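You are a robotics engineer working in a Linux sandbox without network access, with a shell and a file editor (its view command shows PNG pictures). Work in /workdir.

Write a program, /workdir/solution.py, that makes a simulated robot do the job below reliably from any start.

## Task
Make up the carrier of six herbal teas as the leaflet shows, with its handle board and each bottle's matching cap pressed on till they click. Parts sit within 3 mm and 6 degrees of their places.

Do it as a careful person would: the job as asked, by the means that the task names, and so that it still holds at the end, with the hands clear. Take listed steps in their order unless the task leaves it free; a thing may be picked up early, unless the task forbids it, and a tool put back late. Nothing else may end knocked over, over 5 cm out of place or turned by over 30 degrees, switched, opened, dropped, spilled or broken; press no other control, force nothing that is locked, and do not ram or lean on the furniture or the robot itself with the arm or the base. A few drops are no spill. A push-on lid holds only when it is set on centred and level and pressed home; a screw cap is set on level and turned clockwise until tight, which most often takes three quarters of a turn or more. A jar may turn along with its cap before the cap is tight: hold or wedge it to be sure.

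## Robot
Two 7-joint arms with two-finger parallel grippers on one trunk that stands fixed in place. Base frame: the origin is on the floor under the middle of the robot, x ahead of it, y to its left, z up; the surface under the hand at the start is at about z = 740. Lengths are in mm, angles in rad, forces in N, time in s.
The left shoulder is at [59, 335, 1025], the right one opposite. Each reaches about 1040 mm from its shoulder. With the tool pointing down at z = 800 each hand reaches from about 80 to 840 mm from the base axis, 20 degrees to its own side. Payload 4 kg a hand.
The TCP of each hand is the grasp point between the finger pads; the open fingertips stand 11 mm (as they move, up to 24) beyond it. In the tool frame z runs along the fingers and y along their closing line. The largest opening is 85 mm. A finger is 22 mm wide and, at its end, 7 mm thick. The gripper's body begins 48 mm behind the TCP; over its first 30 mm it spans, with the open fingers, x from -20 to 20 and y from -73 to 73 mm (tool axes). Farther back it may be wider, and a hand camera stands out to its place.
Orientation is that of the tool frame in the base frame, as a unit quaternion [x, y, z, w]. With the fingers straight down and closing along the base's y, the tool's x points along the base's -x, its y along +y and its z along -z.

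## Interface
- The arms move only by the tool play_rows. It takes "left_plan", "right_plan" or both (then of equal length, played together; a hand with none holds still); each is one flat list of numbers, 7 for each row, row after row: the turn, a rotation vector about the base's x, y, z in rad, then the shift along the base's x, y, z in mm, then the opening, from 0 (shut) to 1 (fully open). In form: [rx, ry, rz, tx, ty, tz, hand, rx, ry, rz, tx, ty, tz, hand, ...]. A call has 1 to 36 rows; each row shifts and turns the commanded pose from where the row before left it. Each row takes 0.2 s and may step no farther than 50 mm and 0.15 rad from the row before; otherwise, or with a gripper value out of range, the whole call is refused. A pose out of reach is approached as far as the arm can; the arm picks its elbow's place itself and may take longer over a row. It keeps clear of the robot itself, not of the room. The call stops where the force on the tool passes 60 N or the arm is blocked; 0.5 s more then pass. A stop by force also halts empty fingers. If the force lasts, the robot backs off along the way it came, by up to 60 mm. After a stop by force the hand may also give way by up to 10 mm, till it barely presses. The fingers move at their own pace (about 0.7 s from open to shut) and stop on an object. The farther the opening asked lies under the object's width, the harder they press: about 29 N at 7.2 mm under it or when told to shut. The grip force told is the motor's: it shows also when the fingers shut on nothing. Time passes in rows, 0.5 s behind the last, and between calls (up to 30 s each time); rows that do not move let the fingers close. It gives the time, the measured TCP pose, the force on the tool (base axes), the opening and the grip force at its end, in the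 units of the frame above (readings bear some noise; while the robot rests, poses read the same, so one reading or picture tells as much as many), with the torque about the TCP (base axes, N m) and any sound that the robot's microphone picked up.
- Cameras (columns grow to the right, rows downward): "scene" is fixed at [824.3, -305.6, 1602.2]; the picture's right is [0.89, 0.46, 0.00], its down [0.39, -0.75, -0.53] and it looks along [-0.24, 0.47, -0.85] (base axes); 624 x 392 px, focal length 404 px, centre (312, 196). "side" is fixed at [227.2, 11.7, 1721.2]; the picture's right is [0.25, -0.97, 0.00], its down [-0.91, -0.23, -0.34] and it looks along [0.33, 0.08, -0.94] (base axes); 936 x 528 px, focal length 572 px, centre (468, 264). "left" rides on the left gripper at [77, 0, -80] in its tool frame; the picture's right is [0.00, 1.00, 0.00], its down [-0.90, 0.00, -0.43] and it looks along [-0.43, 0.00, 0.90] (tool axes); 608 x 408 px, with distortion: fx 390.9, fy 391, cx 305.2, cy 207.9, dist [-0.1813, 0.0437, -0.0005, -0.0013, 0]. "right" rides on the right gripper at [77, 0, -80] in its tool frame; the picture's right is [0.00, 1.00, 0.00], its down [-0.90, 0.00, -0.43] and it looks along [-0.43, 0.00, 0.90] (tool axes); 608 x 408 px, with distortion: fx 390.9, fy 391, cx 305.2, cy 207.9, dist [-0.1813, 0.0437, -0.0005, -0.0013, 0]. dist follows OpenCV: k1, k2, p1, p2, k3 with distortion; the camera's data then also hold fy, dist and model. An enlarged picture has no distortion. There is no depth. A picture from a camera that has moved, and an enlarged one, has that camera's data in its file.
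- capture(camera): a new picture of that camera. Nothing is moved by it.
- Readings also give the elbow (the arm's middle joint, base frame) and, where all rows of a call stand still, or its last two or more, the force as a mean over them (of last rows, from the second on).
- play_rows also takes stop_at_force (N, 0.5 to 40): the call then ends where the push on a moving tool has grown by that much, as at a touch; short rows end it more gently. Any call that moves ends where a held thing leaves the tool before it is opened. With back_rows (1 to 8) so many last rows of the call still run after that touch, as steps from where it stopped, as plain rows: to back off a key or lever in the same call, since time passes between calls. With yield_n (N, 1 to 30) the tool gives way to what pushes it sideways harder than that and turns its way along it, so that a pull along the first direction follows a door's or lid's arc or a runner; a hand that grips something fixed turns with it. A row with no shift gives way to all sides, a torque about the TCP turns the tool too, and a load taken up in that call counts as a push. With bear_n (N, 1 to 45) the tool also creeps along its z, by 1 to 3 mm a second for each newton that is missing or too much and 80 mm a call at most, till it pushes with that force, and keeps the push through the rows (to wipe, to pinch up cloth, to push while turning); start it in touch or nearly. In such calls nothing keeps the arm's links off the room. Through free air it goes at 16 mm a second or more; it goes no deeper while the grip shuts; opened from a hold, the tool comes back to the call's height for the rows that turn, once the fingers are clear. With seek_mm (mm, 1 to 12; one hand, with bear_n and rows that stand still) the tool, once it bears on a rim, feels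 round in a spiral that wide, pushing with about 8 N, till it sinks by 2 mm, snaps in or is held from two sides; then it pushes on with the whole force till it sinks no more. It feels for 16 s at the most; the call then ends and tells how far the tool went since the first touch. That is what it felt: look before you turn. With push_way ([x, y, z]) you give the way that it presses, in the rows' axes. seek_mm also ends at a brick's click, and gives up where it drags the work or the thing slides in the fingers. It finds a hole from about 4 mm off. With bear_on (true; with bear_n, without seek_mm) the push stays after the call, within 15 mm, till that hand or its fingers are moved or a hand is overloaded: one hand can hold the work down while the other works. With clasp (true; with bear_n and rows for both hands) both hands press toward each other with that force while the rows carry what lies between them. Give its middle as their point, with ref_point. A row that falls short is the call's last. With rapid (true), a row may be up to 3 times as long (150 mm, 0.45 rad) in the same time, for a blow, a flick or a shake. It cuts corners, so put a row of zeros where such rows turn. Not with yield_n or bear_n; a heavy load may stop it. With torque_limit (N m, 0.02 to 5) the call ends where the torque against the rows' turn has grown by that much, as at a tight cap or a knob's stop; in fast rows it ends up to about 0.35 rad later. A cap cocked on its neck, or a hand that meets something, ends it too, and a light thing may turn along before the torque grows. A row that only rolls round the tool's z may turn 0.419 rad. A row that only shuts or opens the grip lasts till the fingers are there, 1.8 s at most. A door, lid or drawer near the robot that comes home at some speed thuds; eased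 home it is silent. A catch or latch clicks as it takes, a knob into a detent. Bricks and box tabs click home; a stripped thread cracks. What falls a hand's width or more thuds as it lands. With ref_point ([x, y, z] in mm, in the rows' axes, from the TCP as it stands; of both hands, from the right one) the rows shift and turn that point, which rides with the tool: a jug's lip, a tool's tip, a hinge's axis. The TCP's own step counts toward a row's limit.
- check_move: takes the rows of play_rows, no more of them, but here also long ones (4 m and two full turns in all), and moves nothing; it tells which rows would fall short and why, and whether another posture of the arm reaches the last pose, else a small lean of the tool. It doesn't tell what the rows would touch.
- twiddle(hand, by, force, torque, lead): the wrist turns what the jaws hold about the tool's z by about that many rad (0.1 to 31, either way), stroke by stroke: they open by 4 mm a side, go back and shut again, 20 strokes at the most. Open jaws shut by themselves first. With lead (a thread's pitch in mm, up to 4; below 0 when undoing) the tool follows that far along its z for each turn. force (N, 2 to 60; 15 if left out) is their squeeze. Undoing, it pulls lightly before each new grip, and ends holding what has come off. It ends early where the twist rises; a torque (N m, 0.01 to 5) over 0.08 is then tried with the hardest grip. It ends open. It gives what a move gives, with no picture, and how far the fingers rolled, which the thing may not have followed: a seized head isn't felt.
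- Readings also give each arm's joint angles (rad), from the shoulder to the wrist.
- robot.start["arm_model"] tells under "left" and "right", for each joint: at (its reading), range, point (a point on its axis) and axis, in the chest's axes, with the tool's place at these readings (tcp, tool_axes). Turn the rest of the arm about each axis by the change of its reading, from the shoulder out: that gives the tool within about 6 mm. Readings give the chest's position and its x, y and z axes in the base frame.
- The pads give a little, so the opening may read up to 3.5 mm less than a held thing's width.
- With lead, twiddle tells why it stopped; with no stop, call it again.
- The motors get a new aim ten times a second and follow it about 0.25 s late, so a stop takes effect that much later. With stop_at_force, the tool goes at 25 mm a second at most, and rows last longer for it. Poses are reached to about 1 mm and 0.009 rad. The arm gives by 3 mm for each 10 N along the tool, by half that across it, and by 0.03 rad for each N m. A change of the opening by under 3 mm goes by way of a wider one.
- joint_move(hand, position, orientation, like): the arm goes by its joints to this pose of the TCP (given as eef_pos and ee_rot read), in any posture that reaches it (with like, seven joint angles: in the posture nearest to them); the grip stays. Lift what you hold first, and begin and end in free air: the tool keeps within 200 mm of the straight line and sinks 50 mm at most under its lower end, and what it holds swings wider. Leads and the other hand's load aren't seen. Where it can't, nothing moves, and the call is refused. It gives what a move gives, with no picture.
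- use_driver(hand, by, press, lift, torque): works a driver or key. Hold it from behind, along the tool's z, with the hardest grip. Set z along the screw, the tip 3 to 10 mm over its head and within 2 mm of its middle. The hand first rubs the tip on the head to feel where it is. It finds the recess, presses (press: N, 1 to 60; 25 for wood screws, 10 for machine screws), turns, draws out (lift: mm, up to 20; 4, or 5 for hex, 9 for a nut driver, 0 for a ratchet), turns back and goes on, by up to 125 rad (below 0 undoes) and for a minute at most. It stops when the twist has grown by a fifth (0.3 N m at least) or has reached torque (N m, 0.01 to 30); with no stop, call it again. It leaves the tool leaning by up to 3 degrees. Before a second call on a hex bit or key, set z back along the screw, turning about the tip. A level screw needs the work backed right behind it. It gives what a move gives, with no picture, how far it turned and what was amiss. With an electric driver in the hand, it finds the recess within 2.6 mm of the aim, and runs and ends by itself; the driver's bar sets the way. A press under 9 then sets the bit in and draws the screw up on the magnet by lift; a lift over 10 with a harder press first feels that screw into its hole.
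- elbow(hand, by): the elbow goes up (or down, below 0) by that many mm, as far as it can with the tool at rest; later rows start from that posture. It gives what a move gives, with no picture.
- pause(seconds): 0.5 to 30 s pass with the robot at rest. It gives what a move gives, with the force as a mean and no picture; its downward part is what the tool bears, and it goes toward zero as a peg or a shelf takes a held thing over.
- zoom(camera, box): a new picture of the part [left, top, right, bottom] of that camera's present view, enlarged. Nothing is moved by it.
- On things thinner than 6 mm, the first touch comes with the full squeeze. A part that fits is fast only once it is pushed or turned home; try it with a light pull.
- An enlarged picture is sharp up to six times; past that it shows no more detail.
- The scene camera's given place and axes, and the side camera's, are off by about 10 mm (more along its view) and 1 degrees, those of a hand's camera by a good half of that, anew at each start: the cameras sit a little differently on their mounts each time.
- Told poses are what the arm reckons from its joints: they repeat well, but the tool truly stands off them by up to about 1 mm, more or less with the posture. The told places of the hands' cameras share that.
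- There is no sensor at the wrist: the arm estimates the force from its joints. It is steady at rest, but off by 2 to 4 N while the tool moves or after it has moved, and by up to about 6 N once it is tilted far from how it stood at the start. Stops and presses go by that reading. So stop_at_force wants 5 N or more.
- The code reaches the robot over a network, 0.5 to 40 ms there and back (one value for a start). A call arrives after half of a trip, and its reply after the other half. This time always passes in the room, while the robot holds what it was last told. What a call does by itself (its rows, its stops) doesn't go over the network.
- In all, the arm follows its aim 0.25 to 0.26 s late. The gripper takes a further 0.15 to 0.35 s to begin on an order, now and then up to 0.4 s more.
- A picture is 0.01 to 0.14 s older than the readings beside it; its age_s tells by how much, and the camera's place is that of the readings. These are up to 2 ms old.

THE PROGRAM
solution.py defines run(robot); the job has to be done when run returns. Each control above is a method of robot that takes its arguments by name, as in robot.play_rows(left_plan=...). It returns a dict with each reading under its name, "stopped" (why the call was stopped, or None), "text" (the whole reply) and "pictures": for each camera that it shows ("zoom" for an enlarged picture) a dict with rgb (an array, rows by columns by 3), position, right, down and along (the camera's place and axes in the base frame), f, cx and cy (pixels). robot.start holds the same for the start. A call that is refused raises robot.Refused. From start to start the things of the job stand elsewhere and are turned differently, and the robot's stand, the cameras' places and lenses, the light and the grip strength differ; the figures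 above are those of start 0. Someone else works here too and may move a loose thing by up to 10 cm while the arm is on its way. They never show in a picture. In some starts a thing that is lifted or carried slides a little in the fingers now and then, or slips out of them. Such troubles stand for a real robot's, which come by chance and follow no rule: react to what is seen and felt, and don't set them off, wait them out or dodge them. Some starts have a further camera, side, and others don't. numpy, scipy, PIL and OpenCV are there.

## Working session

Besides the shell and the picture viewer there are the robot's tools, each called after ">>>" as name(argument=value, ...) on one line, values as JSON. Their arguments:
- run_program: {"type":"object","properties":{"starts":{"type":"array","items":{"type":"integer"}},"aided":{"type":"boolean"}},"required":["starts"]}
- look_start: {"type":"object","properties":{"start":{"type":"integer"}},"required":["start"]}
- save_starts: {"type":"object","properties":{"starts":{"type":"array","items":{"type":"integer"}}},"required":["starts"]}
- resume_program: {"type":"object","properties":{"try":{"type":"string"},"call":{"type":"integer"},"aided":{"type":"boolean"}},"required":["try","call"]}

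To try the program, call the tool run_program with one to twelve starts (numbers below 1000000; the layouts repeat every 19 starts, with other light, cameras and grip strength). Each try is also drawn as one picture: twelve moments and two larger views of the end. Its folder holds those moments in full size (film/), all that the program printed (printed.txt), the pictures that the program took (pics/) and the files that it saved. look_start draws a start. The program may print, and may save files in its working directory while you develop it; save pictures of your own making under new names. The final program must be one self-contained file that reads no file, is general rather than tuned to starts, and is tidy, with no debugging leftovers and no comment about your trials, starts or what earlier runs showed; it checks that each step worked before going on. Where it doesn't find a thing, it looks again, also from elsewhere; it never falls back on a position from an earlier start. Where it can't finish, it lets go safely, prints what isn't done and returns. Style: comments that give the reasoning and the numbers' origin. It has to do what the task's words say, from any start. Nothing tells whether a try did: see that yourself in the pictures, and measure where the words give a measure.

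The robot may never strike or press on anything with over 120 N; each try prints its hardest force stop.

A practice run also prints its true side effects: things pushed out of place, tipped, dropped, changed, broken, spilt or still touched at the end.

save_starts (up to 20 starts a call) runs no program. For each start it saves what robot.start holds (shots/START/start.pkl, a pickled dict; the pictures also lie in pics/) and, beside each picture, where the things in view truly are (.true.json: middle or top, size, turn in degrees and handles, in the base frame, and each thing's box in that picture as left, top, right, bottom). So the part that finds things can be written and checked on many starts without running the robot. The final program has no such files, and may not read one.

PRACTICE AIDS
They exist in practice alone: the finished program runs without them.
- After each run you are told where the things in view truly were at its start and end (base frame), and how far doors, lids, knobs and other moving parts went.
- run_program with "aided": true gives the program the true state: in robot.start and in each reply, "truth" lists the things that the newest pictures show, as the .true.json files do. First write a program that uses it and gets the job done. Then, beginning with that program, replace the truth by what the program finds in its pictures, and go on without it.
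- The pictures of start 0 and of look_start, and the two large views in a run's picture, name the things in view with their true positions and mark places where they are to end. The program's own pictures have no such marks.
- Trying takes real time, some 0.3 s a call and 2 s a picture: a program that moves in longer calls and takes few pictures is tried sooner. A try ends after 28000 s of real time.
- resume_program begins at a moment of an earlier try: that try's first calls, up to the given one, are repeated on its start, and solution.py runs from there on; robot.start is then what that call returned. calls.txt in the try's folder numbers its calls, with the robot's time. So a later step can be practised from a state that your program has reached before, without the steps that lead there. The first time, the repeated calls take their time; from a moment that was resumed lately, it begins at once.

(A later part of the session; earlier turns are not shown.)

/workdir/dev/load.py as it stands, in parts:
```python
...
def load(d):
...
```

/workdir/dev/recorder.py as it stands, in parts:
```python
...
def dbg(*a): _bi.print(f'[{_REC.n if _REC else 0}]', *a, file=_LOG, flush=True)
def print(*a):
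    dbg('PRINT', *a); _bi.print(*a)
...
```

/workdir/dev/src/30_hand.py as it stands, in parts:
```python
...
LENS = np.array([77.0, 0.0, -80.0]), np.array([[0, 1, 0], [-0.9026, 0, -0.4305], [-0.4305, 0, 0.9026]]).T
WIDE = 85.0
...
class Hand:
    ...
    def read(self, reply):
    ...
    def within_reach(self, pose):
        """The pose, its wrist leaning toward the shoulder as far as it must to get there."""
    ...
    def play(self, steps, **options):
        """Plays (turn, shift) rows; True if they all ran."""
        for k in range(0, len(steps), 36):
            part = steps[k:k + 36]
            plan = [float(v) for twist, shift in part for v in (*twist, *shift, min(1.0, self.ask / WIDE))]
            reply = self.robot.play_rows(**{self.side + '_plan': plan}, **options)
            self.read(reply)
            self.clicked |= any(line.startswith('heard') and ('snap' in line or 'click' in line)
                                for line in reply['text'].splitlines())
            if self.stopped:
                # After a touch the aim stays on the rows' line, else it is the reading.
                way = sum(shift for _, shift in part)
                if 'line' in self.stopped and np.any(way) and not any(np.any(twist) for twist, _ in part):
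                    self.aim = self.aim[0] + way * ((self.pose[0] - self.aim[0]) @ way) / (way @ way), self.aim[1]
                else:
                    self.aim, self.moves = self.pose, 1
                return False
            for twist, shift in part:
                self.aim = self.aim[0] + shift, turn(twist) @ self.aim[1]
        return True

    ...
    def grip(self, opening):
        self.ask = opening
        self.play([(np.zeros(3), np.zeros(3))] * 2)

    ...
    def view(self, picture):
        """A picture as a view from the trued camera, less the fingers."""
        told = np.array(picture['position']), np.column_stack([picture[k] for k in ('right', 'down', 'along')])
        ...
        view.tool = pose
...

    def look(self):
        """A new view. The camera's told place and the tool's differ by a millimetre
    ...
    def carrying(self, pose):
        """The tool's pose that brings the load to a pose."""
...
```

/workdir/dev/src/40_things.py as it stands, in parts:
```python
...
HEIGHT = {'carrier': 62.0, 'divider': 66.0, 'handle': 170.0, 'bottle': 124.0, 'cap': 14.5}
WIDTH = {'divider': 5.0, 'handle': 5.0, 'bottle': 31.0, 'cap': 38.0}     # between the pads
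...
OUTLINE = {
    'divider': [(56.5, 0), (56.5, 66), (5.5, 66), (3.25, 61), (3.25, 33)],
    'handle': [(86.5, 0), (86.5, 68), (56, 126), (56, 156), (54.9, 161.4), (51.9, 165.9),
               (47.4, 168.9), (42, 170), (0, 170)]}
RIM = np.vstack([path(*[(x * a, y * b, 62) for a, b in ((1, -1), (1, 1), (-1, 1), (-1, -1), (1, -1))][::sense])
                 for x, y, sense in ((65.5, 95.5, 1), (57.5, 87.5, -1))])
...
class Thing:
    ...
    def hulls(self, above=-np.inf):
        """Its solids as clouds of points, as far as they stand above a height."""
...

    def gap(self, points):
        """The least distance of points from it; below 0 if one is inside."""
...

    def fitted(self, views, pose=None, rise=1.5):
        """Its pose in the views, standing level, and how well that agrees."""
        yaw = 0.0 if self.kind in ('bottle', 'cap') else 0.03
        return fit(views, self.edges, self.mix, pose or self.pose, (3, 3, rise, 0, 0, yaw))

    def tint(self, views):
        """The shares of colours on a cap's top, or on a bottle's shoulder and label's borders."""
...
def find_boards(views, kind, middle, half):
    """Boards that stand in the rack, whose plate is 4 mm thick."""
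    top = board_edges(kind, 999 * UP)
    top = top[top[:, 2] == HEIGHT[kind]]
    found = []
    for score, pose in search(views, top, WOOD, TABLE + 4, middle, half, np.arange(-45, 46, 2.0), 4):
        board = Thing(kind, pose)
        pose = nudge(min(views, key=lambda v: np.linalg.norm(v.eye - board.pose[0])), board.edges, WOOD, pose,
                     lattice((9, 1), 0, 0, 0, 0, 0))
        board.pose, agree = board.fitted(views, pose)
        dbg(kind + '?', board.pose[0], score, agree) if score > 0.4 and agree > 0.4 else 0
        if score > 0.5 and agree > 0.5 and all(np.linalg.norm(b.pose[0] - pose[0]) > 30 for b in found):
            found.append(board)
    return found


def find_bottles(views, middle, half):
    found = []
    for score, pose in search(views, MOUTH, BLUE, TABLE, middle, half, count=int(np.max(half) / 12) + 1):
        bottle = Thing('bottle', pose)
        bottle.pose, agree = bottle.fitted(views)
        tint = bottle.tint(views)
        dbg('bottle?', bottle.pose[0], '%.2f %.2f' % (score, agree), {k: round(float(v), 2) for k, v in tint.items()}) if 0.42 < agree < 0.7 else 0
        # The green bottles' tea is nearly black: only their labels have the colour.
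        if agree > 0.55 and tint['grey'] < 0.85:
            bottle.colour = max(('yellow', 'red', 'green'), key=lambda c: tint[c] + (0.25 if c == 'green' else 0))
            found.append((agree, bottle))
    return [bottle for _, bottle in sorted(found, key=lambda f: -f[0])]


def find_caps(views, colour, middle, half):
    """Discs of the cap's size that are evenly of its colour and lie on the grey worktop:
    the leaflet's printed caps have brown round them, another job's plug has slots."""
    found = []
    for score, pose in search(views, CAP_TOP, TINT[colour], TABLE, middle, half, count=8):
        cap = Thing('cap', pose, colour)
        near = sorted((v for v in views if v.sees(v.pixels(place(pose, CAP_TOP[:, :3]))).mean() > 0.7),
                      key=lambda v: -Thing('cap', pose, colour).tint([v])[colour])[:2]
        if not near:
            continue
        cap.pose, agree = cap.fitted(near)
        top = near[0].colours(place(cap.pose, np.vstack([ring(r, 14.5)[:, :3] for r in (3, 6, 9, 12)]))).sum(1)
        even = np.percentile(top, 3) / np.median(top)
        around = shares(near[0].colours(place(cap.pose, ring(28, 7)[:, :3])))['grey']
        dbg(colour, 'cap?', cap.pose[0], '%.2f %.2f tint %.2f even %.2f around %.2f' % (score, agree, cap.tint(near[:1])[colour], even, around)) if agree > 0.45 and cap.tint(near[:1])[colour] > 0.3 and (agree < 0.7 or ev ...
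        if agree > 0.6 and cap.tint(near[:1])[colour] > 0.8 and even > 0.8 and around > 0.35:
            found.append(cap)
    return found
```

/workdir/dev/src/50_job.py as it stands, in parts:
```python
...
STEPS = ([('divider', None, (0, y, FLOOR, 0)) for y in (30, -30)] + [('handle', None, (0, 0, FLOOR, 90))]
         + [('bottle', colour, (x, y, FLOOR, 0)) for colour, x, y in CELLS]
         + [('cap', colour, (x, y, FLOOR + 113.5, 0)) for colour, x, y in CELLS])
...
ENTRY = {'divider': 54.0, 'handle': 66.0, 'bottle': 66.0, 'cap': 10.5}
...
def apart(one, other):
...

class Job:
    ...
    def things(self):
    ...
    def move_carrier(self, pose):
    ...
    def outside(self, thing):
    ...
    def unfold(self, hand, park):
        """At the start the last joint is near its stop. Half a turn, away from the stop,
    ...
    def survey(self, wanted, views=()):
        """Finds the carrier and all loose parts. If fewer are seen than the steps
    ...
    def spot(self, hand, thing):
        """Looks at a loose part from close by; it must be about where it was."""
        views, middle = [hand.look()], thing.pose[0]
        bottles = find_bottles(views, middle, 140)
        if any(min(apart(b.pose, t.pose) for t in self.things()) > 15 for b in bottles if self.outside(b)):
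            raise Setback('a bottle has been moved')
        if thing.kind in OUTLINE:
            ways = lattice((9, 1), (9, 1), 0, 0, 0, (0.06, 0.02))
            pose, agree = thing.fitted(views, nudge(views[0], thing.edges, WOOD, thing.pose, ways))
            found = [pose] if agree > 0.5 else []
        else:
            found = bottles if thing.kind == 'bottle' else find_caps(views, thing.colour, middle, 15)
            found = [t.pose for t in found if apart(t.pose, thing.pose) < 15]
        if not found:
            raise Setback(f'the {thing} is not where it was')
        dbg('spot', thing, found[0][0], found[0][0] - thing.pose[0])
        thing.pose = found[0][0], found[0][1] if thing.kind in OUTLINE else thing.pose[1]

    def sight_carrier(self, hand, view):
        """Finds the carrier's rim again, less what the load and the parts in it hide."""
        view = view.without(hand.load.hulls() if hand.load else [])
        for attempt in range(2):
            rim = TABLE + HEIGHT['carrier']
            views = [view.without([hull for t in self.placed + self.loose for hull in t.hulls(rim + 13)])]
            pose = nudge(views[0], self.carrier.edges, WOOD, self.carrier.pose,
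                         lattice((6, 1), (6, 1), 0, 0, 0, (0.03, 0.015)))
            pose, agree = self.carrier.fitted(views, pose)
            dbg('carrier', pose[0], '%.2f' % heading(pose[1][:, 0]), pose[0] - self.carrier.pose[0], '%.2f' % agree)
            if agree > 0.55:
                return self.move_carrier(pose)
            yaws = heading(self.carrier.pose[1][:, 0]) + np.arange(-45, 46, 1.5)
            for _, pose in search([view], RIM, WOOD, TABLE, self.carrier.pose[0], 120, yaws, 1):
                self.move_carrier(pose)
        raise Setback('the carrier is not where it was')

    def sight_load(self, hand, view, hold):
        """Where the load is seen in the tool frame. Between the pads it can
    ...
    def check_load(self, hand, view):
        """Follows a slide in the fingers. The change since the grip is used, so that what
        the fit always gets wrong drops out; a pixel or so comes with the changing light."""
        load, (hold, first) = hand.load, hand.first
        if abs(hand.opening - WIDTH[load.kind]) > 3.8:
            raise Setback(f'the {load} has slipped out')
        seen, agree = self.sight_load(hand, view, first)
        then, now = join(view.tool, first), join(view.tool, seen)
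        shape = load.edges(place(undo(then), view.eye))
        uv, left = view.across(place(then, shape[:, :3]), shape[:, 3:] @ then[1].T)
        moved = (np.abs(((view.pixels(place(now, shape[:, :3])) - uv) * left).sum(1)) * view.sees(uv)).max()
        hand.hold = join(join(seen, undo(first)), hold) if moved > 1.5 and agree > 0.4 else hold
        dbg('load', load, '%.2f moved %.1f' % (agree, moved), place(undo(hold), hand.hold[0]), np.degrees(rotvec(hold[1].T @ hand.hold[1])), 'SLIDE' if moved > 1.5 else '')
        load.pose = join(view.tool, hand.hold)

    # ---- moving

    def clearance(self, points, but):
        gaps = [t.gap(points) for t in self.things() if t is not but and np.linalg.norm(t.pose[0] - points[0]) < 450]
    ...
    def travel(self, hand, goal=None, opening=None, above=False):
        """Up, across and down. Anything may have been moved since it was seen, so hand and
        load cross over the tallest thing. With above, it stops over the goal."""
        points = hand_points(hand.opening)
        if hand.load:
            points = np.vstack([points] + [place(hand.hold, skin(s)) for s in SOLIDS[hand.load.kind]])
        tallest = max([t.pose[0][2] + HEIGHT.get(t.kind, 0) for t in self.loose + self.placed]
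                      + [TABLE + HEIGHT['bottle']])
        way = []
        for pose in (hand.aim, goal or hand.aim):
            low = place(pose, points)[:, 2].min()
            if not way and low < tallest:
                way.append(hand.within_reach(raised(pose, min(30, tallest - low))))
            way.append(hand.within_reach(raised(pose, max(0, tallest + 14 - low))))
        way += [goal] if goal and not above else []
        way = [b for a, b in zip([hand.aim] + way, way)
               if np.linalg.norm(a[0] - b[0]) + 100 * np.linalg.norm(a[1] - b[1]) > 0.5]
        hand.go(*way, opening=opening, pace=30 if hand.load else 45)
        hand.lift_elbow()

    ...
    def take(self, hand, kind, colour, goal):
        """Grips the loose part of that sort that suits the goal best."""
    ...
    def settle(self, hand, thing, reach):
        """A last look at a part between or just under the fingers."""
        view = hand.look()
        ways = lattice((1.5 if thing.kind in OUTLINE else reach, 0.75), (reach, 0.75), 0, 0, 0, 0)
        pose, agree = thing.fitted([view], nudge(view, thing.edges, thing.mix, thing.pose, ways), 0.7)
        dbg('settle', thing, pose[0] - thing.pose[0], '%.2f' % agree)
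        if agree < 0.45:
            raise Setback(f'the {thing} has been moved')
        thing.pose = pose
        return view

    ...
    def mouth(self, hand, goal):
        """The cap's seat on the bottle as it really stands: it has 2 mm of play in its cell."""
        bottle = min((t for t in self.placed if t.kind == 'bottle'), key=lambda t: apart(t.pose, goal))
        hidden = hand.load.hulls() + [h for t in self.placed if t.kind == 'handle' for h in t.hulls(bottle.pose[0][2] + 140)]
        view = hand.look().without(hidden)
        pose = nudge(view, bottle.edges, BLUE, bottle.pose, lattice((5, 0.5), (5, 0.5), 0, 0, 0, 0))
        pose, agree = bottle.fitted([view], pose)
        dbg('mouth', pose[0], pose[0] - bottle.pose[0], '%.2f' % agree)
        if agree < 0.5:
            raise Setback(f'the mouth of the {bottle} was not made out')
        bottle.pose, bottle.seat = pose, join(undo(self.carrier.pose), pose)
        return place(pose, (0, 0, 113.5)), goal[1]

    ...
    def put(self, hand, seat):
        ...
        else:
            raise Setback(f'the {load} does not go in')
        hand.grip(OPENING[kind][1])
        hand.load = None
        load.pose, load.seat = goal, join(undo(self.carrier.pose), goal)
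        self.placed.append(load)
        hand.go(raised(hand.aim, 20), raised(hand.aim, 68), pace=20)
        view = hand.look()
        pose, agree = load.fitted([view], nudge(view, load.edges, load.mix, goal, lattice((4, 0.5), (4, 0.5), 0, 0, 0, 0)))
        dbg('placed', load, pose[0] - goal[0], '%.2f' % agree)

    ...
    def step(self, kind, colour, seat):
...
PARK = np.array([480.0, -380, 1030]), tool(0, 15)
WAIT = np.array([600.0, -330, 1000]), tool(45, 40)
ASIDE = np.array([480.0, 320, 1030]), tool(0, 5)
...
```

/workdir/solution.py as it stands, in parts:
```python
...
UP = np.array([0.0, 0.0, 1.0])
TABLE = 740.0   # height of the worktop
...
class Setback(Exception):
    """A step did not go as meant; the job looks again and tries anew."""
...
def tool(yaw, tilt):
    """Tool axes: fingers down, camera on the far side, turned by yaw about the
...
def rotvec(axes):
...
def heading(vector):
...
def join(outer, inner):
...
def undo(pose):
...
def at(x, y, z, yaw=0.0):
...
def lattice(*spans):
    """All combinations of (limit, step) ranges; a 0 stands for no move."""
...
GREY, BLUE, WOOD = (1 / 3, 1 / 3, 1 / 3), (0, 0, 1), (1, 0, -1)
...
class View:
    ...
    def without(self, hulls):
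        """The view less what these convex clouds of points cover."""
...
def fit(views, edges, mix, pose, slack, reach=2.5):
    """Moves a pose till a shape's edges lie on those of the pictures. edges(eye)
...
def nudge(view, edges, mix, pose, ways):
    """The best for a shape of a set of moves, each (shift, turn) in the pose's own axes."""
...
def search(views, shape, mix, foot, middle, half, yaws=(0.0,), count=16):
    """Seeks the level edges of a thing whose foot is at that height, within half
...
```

```bash
cd /workdir && cp -r dev/src dev/src_010 && python - <<'EOF'
import re
def sub(f,a,b,n=1):
    s=open(f).read();assert s.count(a)>=1,(f,a);open(f,'w').write(s.replace(a,b) if n==0 else s.replace(a,b,n))
T='dev/src/40_things.py';J='dev/src/50_job.py';H='dev/src/30_hand.py'
sub(T,'''    def fitted(self, views, pose=None, rise=1.5):
        """Its pose in the views, standing level, and how well that agrees."""
        yaw = 0.0 if self.kind in ('bottle', 'cap') else 0.03
        return fit(views, self.edges, self.mix, pose or self.pose, (3, 3, rise, 0, 0, yaw))
''','''    def fitted(self, views, ways=None, rise=1.5):
        """Its pose in the views, standing level, and how well that agrees. It is
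        also tried after the best of the ways, as the nearest view has it."""
        slack = 3, 3, rise, 0, 0, 0.0 if self.kind in ('bottle', 'cap') else 0.03
        starts = [self.pose]
        if ways is not None:
            near = min(views, key=lambda view: np.linalg.norm(view.eye - self.pose[0]))
            starts.insert(0, nudge(near, self.edges, self.mix, self.pose, ways))
        return max((fit(views, self.edges, self.mix, pose, slack) for pose in starts), key=lambda found: found[1])
''')
sub(T,'''        pose = nudge(min(views, key=lambda v: np.linalg.norm(v.eye - board.pose[0])), board.edges, WOOD, pose,
                     lattice((9, 1), 0, 0, 0, 0, 0))
        board.pose, agree = board.fitted(views, pose)
''','''        board.pose, agree = board.fitted(views, lattice((9, 1), 0, 0, 0, 0, 0))
''')
sub(T,"def find_bottles(views, middle, half):","def find_bottles(views, middle, half, sure=0.55):")
sub(T,"if agree > 0.55 and tint['grey'] < 0.85:","if agree > sure and tint['grey'] < 0.85:")
sub(T,"even > 0.8 and","even > 0.76 and")
sub(J,'''        views, middle = [hand.look()], thing.pose[0]
        bottles = find_bottles(views, middle, 140)
        if any(min(apart(b.pose, t.pose) for t in self.things()) > 15 for b in bottles if self.outside(b)):
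            raise Setback('a bottle has been moved')
        if thing.kind in OUTLINE:
            ways = lattice((9, 1), (9, 1), 0, 0, 0, (0.06, 0.02))
            pose, agree = thing.fitted(views, nudge(views[0], thing.edges, WOOD, thing.pose, ways))
            found = [pose] if agree > 0.5 else []
        else:
            found = bottles if thing.kind == 'bottle' else find_caps(views, thing.colour, middle, 15)
            found = [t.pose for t in found if apart(t.pose, thing.pose) < 15]
        if not found:
            raise Setback(f'the {thing} is not where it was')
        dbg('spot', thing, found[0][0], found[0][0] - thing.pose[0])
        thing.pose = found[0][0], found[0][1] if thing.kind in OUTLINE else thing.pose[1]
''','''        views = [hand.look()]
        for bottle in find_bottles(views, thing.pose[0], 140, 0.75):
            if self.outside(bottle) and min(apart(bottle.pose, t.pose) for t in self.things()) > 15:
                raise Setback('a bottle has been moved')
        turns = (0.06, 0.02) if thing.kind in OUTLINE else 0
        pose, agree = thing.fitted(views, lattice((9, 1), (9, 1), 0, 0, 0, turns))
        dbg('spot', thing, pose[0], pose[0] - thing.pose[0], '%.2f' % agree)
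        thing.pose = pose
        if agree < 0.5:
            raise Setback(f'the {thing} is not where it was')
''')
sub(J,'''        view = view.without(hand.load.hulls() if hand.load else [])
        for attempt in range(2):
            rim = TABLE + HEIGHT['carrier']
            views = [view.without([hull for t in self.placed + self.loose for hull in t.hulls(rim + 13)])]
            pose = nudge(views[0], self.carrier.edges, WOOD, self.carrier.pose,
                         lattice((6, 1), (6, 1), 0, 0, 0, (0.03, 0.015)))
            pose, agree = self.carrier.fitted(views, pose)
            dbg('carrier', pose[0], '%.2f' % heading(pose[1][:, 0]), pose[0] - self.carrier.pose[0], '%.2f' % agree)
            if agree > 0.55:
                return self.move_carrier(pose)
            yaws = heading(self.carrier.pose[1][:, 0]) + np.arange(-45, 46, 1.5)
            for _, pose in search([view], RIM, WOOD, TABLE, self.carrier.pose[0], 120, yaws, 1):
                self.move_carrier(pose)
        raise Setback('the carrier is not where it was')
''','''        view, before = view.without(hand.load.hulls()), self.carrier.pose

        def tried(pose):
            self.move_carrier(pose)
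            hidden = [hull for t in self.placed + self.loose for hull in t.hulls(TABLE + HEIGHT['carrier'] + 13)]
            return self.carrier.fitted([view.without(hidden)], lattice((6, 1), (6, 1), 0, 0, 0, (0.03, 0.015)))

        pose, agree = tried(before)
        if agree < 0.7:
            yaws = heading(before[1][:, 0]) + np.arange(-45, 46, 1.5)
            for _, elsewhere in search([view], RIM, WOOD, TABLE, before[0], 120, yaws, 2):
                found = tried(elsewhere)
                if found[1] > max(0.7, agree + 0.2):
                    pose, agree = found
        dbg('carrier', pose[0], '%.2f' % heading(pose[1][:, 0]), pose[0] - before[0], '%.2f' % agree)
        self.move_carrier(pose if agree > 0.45 else before)
        if agree <= 0.45:
            raise Setback('the carrier is not where it was')
''')
sub(J,'''        seen, agree = self.sight_load(hand, view, first)
        then, now''','''        load.pose = join(view.tool, hand.hold)
        if load.kind in OUTLINE:    # seen edge-on, a board shows too little: the touch will tell
            return
        seen, agree = self.sight_load(hand, view, first)
        then, now''')
sub(J,'''        hand.hold = join(join(seen, undo(first)), hold) if moved > 1.5 and agree > 0.4 else hold
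''','''        slid = moved > 1.5 and agree > 0.4 and now[0][2] < then[0][2] + 2       # nothing slides upward
        hand.hold = join(join(seen, undo(first)), hold) if slid else hold
''')
sub(J,"'SLIDE' if moved > 1.5 else ''","'SLIDE' if slid else 'slide?' if moved > 1.5 else ''")
sub(J,"thing.fitted([view], nudge(view, thing.edges, thing.mix, thing.pose, ways), 0.7)","thing.fitted([view], ways, 0.7)")
sub(J,'''        pose = nudge(view, bottle.edges, BLUE, bottle.pose, lattice((5, 0.5), (5, 0.5), 0, 0, 0, 0))
        pose, agree = bottle.fitted([view], pose)
''','''        pose, agree = bottle.fitted([view], lattice((5, 0.5), (5, 0.5), 0, 0, 0, 0))
''')
sub(J,"load.fitted([view], nudge(view, load.edges, load.mix, goal, lattice((4, 0.5), (4, 0.5), 0, 0, 0, 0)))","load.fitted([view], lattice((4, 0.5), (4, 0.5), 0, 0, 0, 0))")
sub(H,'''            if self.stopped:
                # After''','''            if self.stopped and 'left the tool' in self.stopped:
                self.load = None
            if self.stopped:
                # After''')
sub(J,'''        way = []
        for pose in (hand.aim, goal or hand.aim):''','''        if hand.load and hand.load.kind == 'divider' and goal:
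            # From the rack to the carrier beside it, only the carrier is in a divider's way.
            low = TABLE + HEIGHT['carrier'] + 18
            ends = [join(pose, hand.hold)[0] for pose in (hand.aim, goal)]
            line = [(x, y, low + 14) for x, y, _ in np.linspace(*ends, 9)]
            if all(t.gap(line) > 75 for t in self.loose if t.kind != 'divider' and t.kind != 'handle'):
                tallest = low
        way = []
        for pose in (hand.aim, goal or hand.aim):''')
EOF
cat > dev/drop.py <<'EOF'


# ---- development only: lets things fall on the way and photographs them
def _ring(self, hand, c):
    for dx, dy in ((0, 0), (40, 0), (0, 40), (-40, 0), (0, -40), (-120, 0), (0, 120), (80, 0), (0, -120)):
        x = min(c[0], 760) + dx
        tilt = np.clip(25 - dx / 6 * (abs(dx) > 50), 0, 45)
        camera = np.array([x, c[1] + dy, 1100.0]), tool(0, tilt)
        self.travel(hand, hand.within_reach(join(camera, (-LENS[0], np.eye(3)))), WIDE)
        hand.look()
    dbg('ring', hand.side, c)


def _drop(self, hand, goal, share):
    ways = []
    go = hand.go
    hand.go = lambda *poses, **k: ways.extend(poses)
    lift, hand.lift_elbow = hand.lift_elbow, lambda: None
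    self.travel(hand, goal, above=True)
    hand.go, hand.lift_elbow = go, lift
    steps = []
    for a, b in zip([hand.aim] + ways, ways):
        shift, twist = b[0] - a[0], rotvec(b[1] @ a[1].T)
        n = int(max(np.linalg.norm(shift) / 25, np.linalg.norm(twist) / 0.08)) + 1
        steps += [(twist / n, shift / n)] * n
    k = min(int(share * len(steps)), len(steps) - 1)
    w = (WIDTH[hand.load.kind] + 3) / WIDE
    steps = steps[:k + 5] + [(np.zeros(3), np.zeros(3))] * 3
    plan = [float(v) for i, (t, s) in enumerate(steps) for v in (*t, *s, w if i >= k - 1 else 0)]
    hand.read(self.robot.play_rows(**{hand.side + '_plan': plan[:252]}))
    dbg('DROP', hand.load, k, len(steps), hand.pose[0])
    hand.aim, hand.load, hand.ask = hand.pose, None, 40
    c = hand.pose[0].copy()
    hand.grip(40)
    self.travel(hand)
    return c


def _work(self):
    rng = np.random.default_rng(int(abs(self.robot.start['pictures']['scene']['position'][0]) * 1000))
    self.unfold(self.right, PARK)
    views = self.unfold(self.left, ASIDE)
    self.survey(STEPS, views)
    L, R = self.left, self.right
    def waiting(hand, seat):
        goal = self.goal(seat)
        return hand.within_reach(hand.carrying((goal[0] + (ENTRY[hand.load.kind] + 20) * UP, goal[1] @ hand.load.turn)))
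    def one(hand, step, goal=None):
        try:
            self.take(hand, *step[:2], self.goal(step[2]))
            c = _drop(self, hand, goal or waiting(hand, step[2]), rng.uniform(0.08, 1))
        except Setback as e:
            print('Setback', str(e)[:60]); hand.load = None; hand.grip(max(hand.ask, hand.opening + 15)); self.travel(hand); c = hand.pose[0].copy()
        if hand is R:
            self.travel(R, PARK)
        _ring(self, L, c)
    mode = rng.choice(['d1', 'd1', 'h', 'd2'])
    print(mode)
    if mode == 'd1':
        one(L, STEPS[0])
    if mode == 'h':
        self.travel(L, ASIDE)
        one(R, STEPS[2], WAIT)
    if mode == 'd2':
        try:
            self.step(*STEPS[0])
            self.travel(L, ASIDE)
            self.take(R, 'handle', None, self.goal(STEPS[2][2]))
            self.travel(R, WAIT)
        except Setback as e:
            print('Setback', str(e)[:60]); return
        one(L, STEPS[1])
        self.travel(L, ASIDE)
        c = _drop(self, R, waiting(R, STEPS[2][2]), rng.uniform(0.3, 1))
        self.travel(R, PARK)
        _ring(self, L, c)
    self.loose.append(Thing('handle', at(750, -115, 744)))
    one(L, STEPS[3 + rng.integers(6)])


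Job.work = _work
EOF
cat > dev/build.py <<'EOF'
import glob,sys,re
src=''.join(open(f).read() for f in sorted(glob.glob('/workdir/dev/src/*.py')))
if 'final' in sys.argv:
    src=''.join(l for l in src.splitlines(True) if not l.strip().startswith('dbg('))
else:
    for a in sys.argv[1:]: src+=open('/workdir/dev/%s.py'%a).read()
    src+=open('/workdir/dev/recorder.py').read()
compile(src,'solution.py','exec')
open('/workdir/solution.py','w').write(src);print(len(src.splitlines()),'lines')
EOF
python dev/build.py drop
```

```text
1196 lines
```

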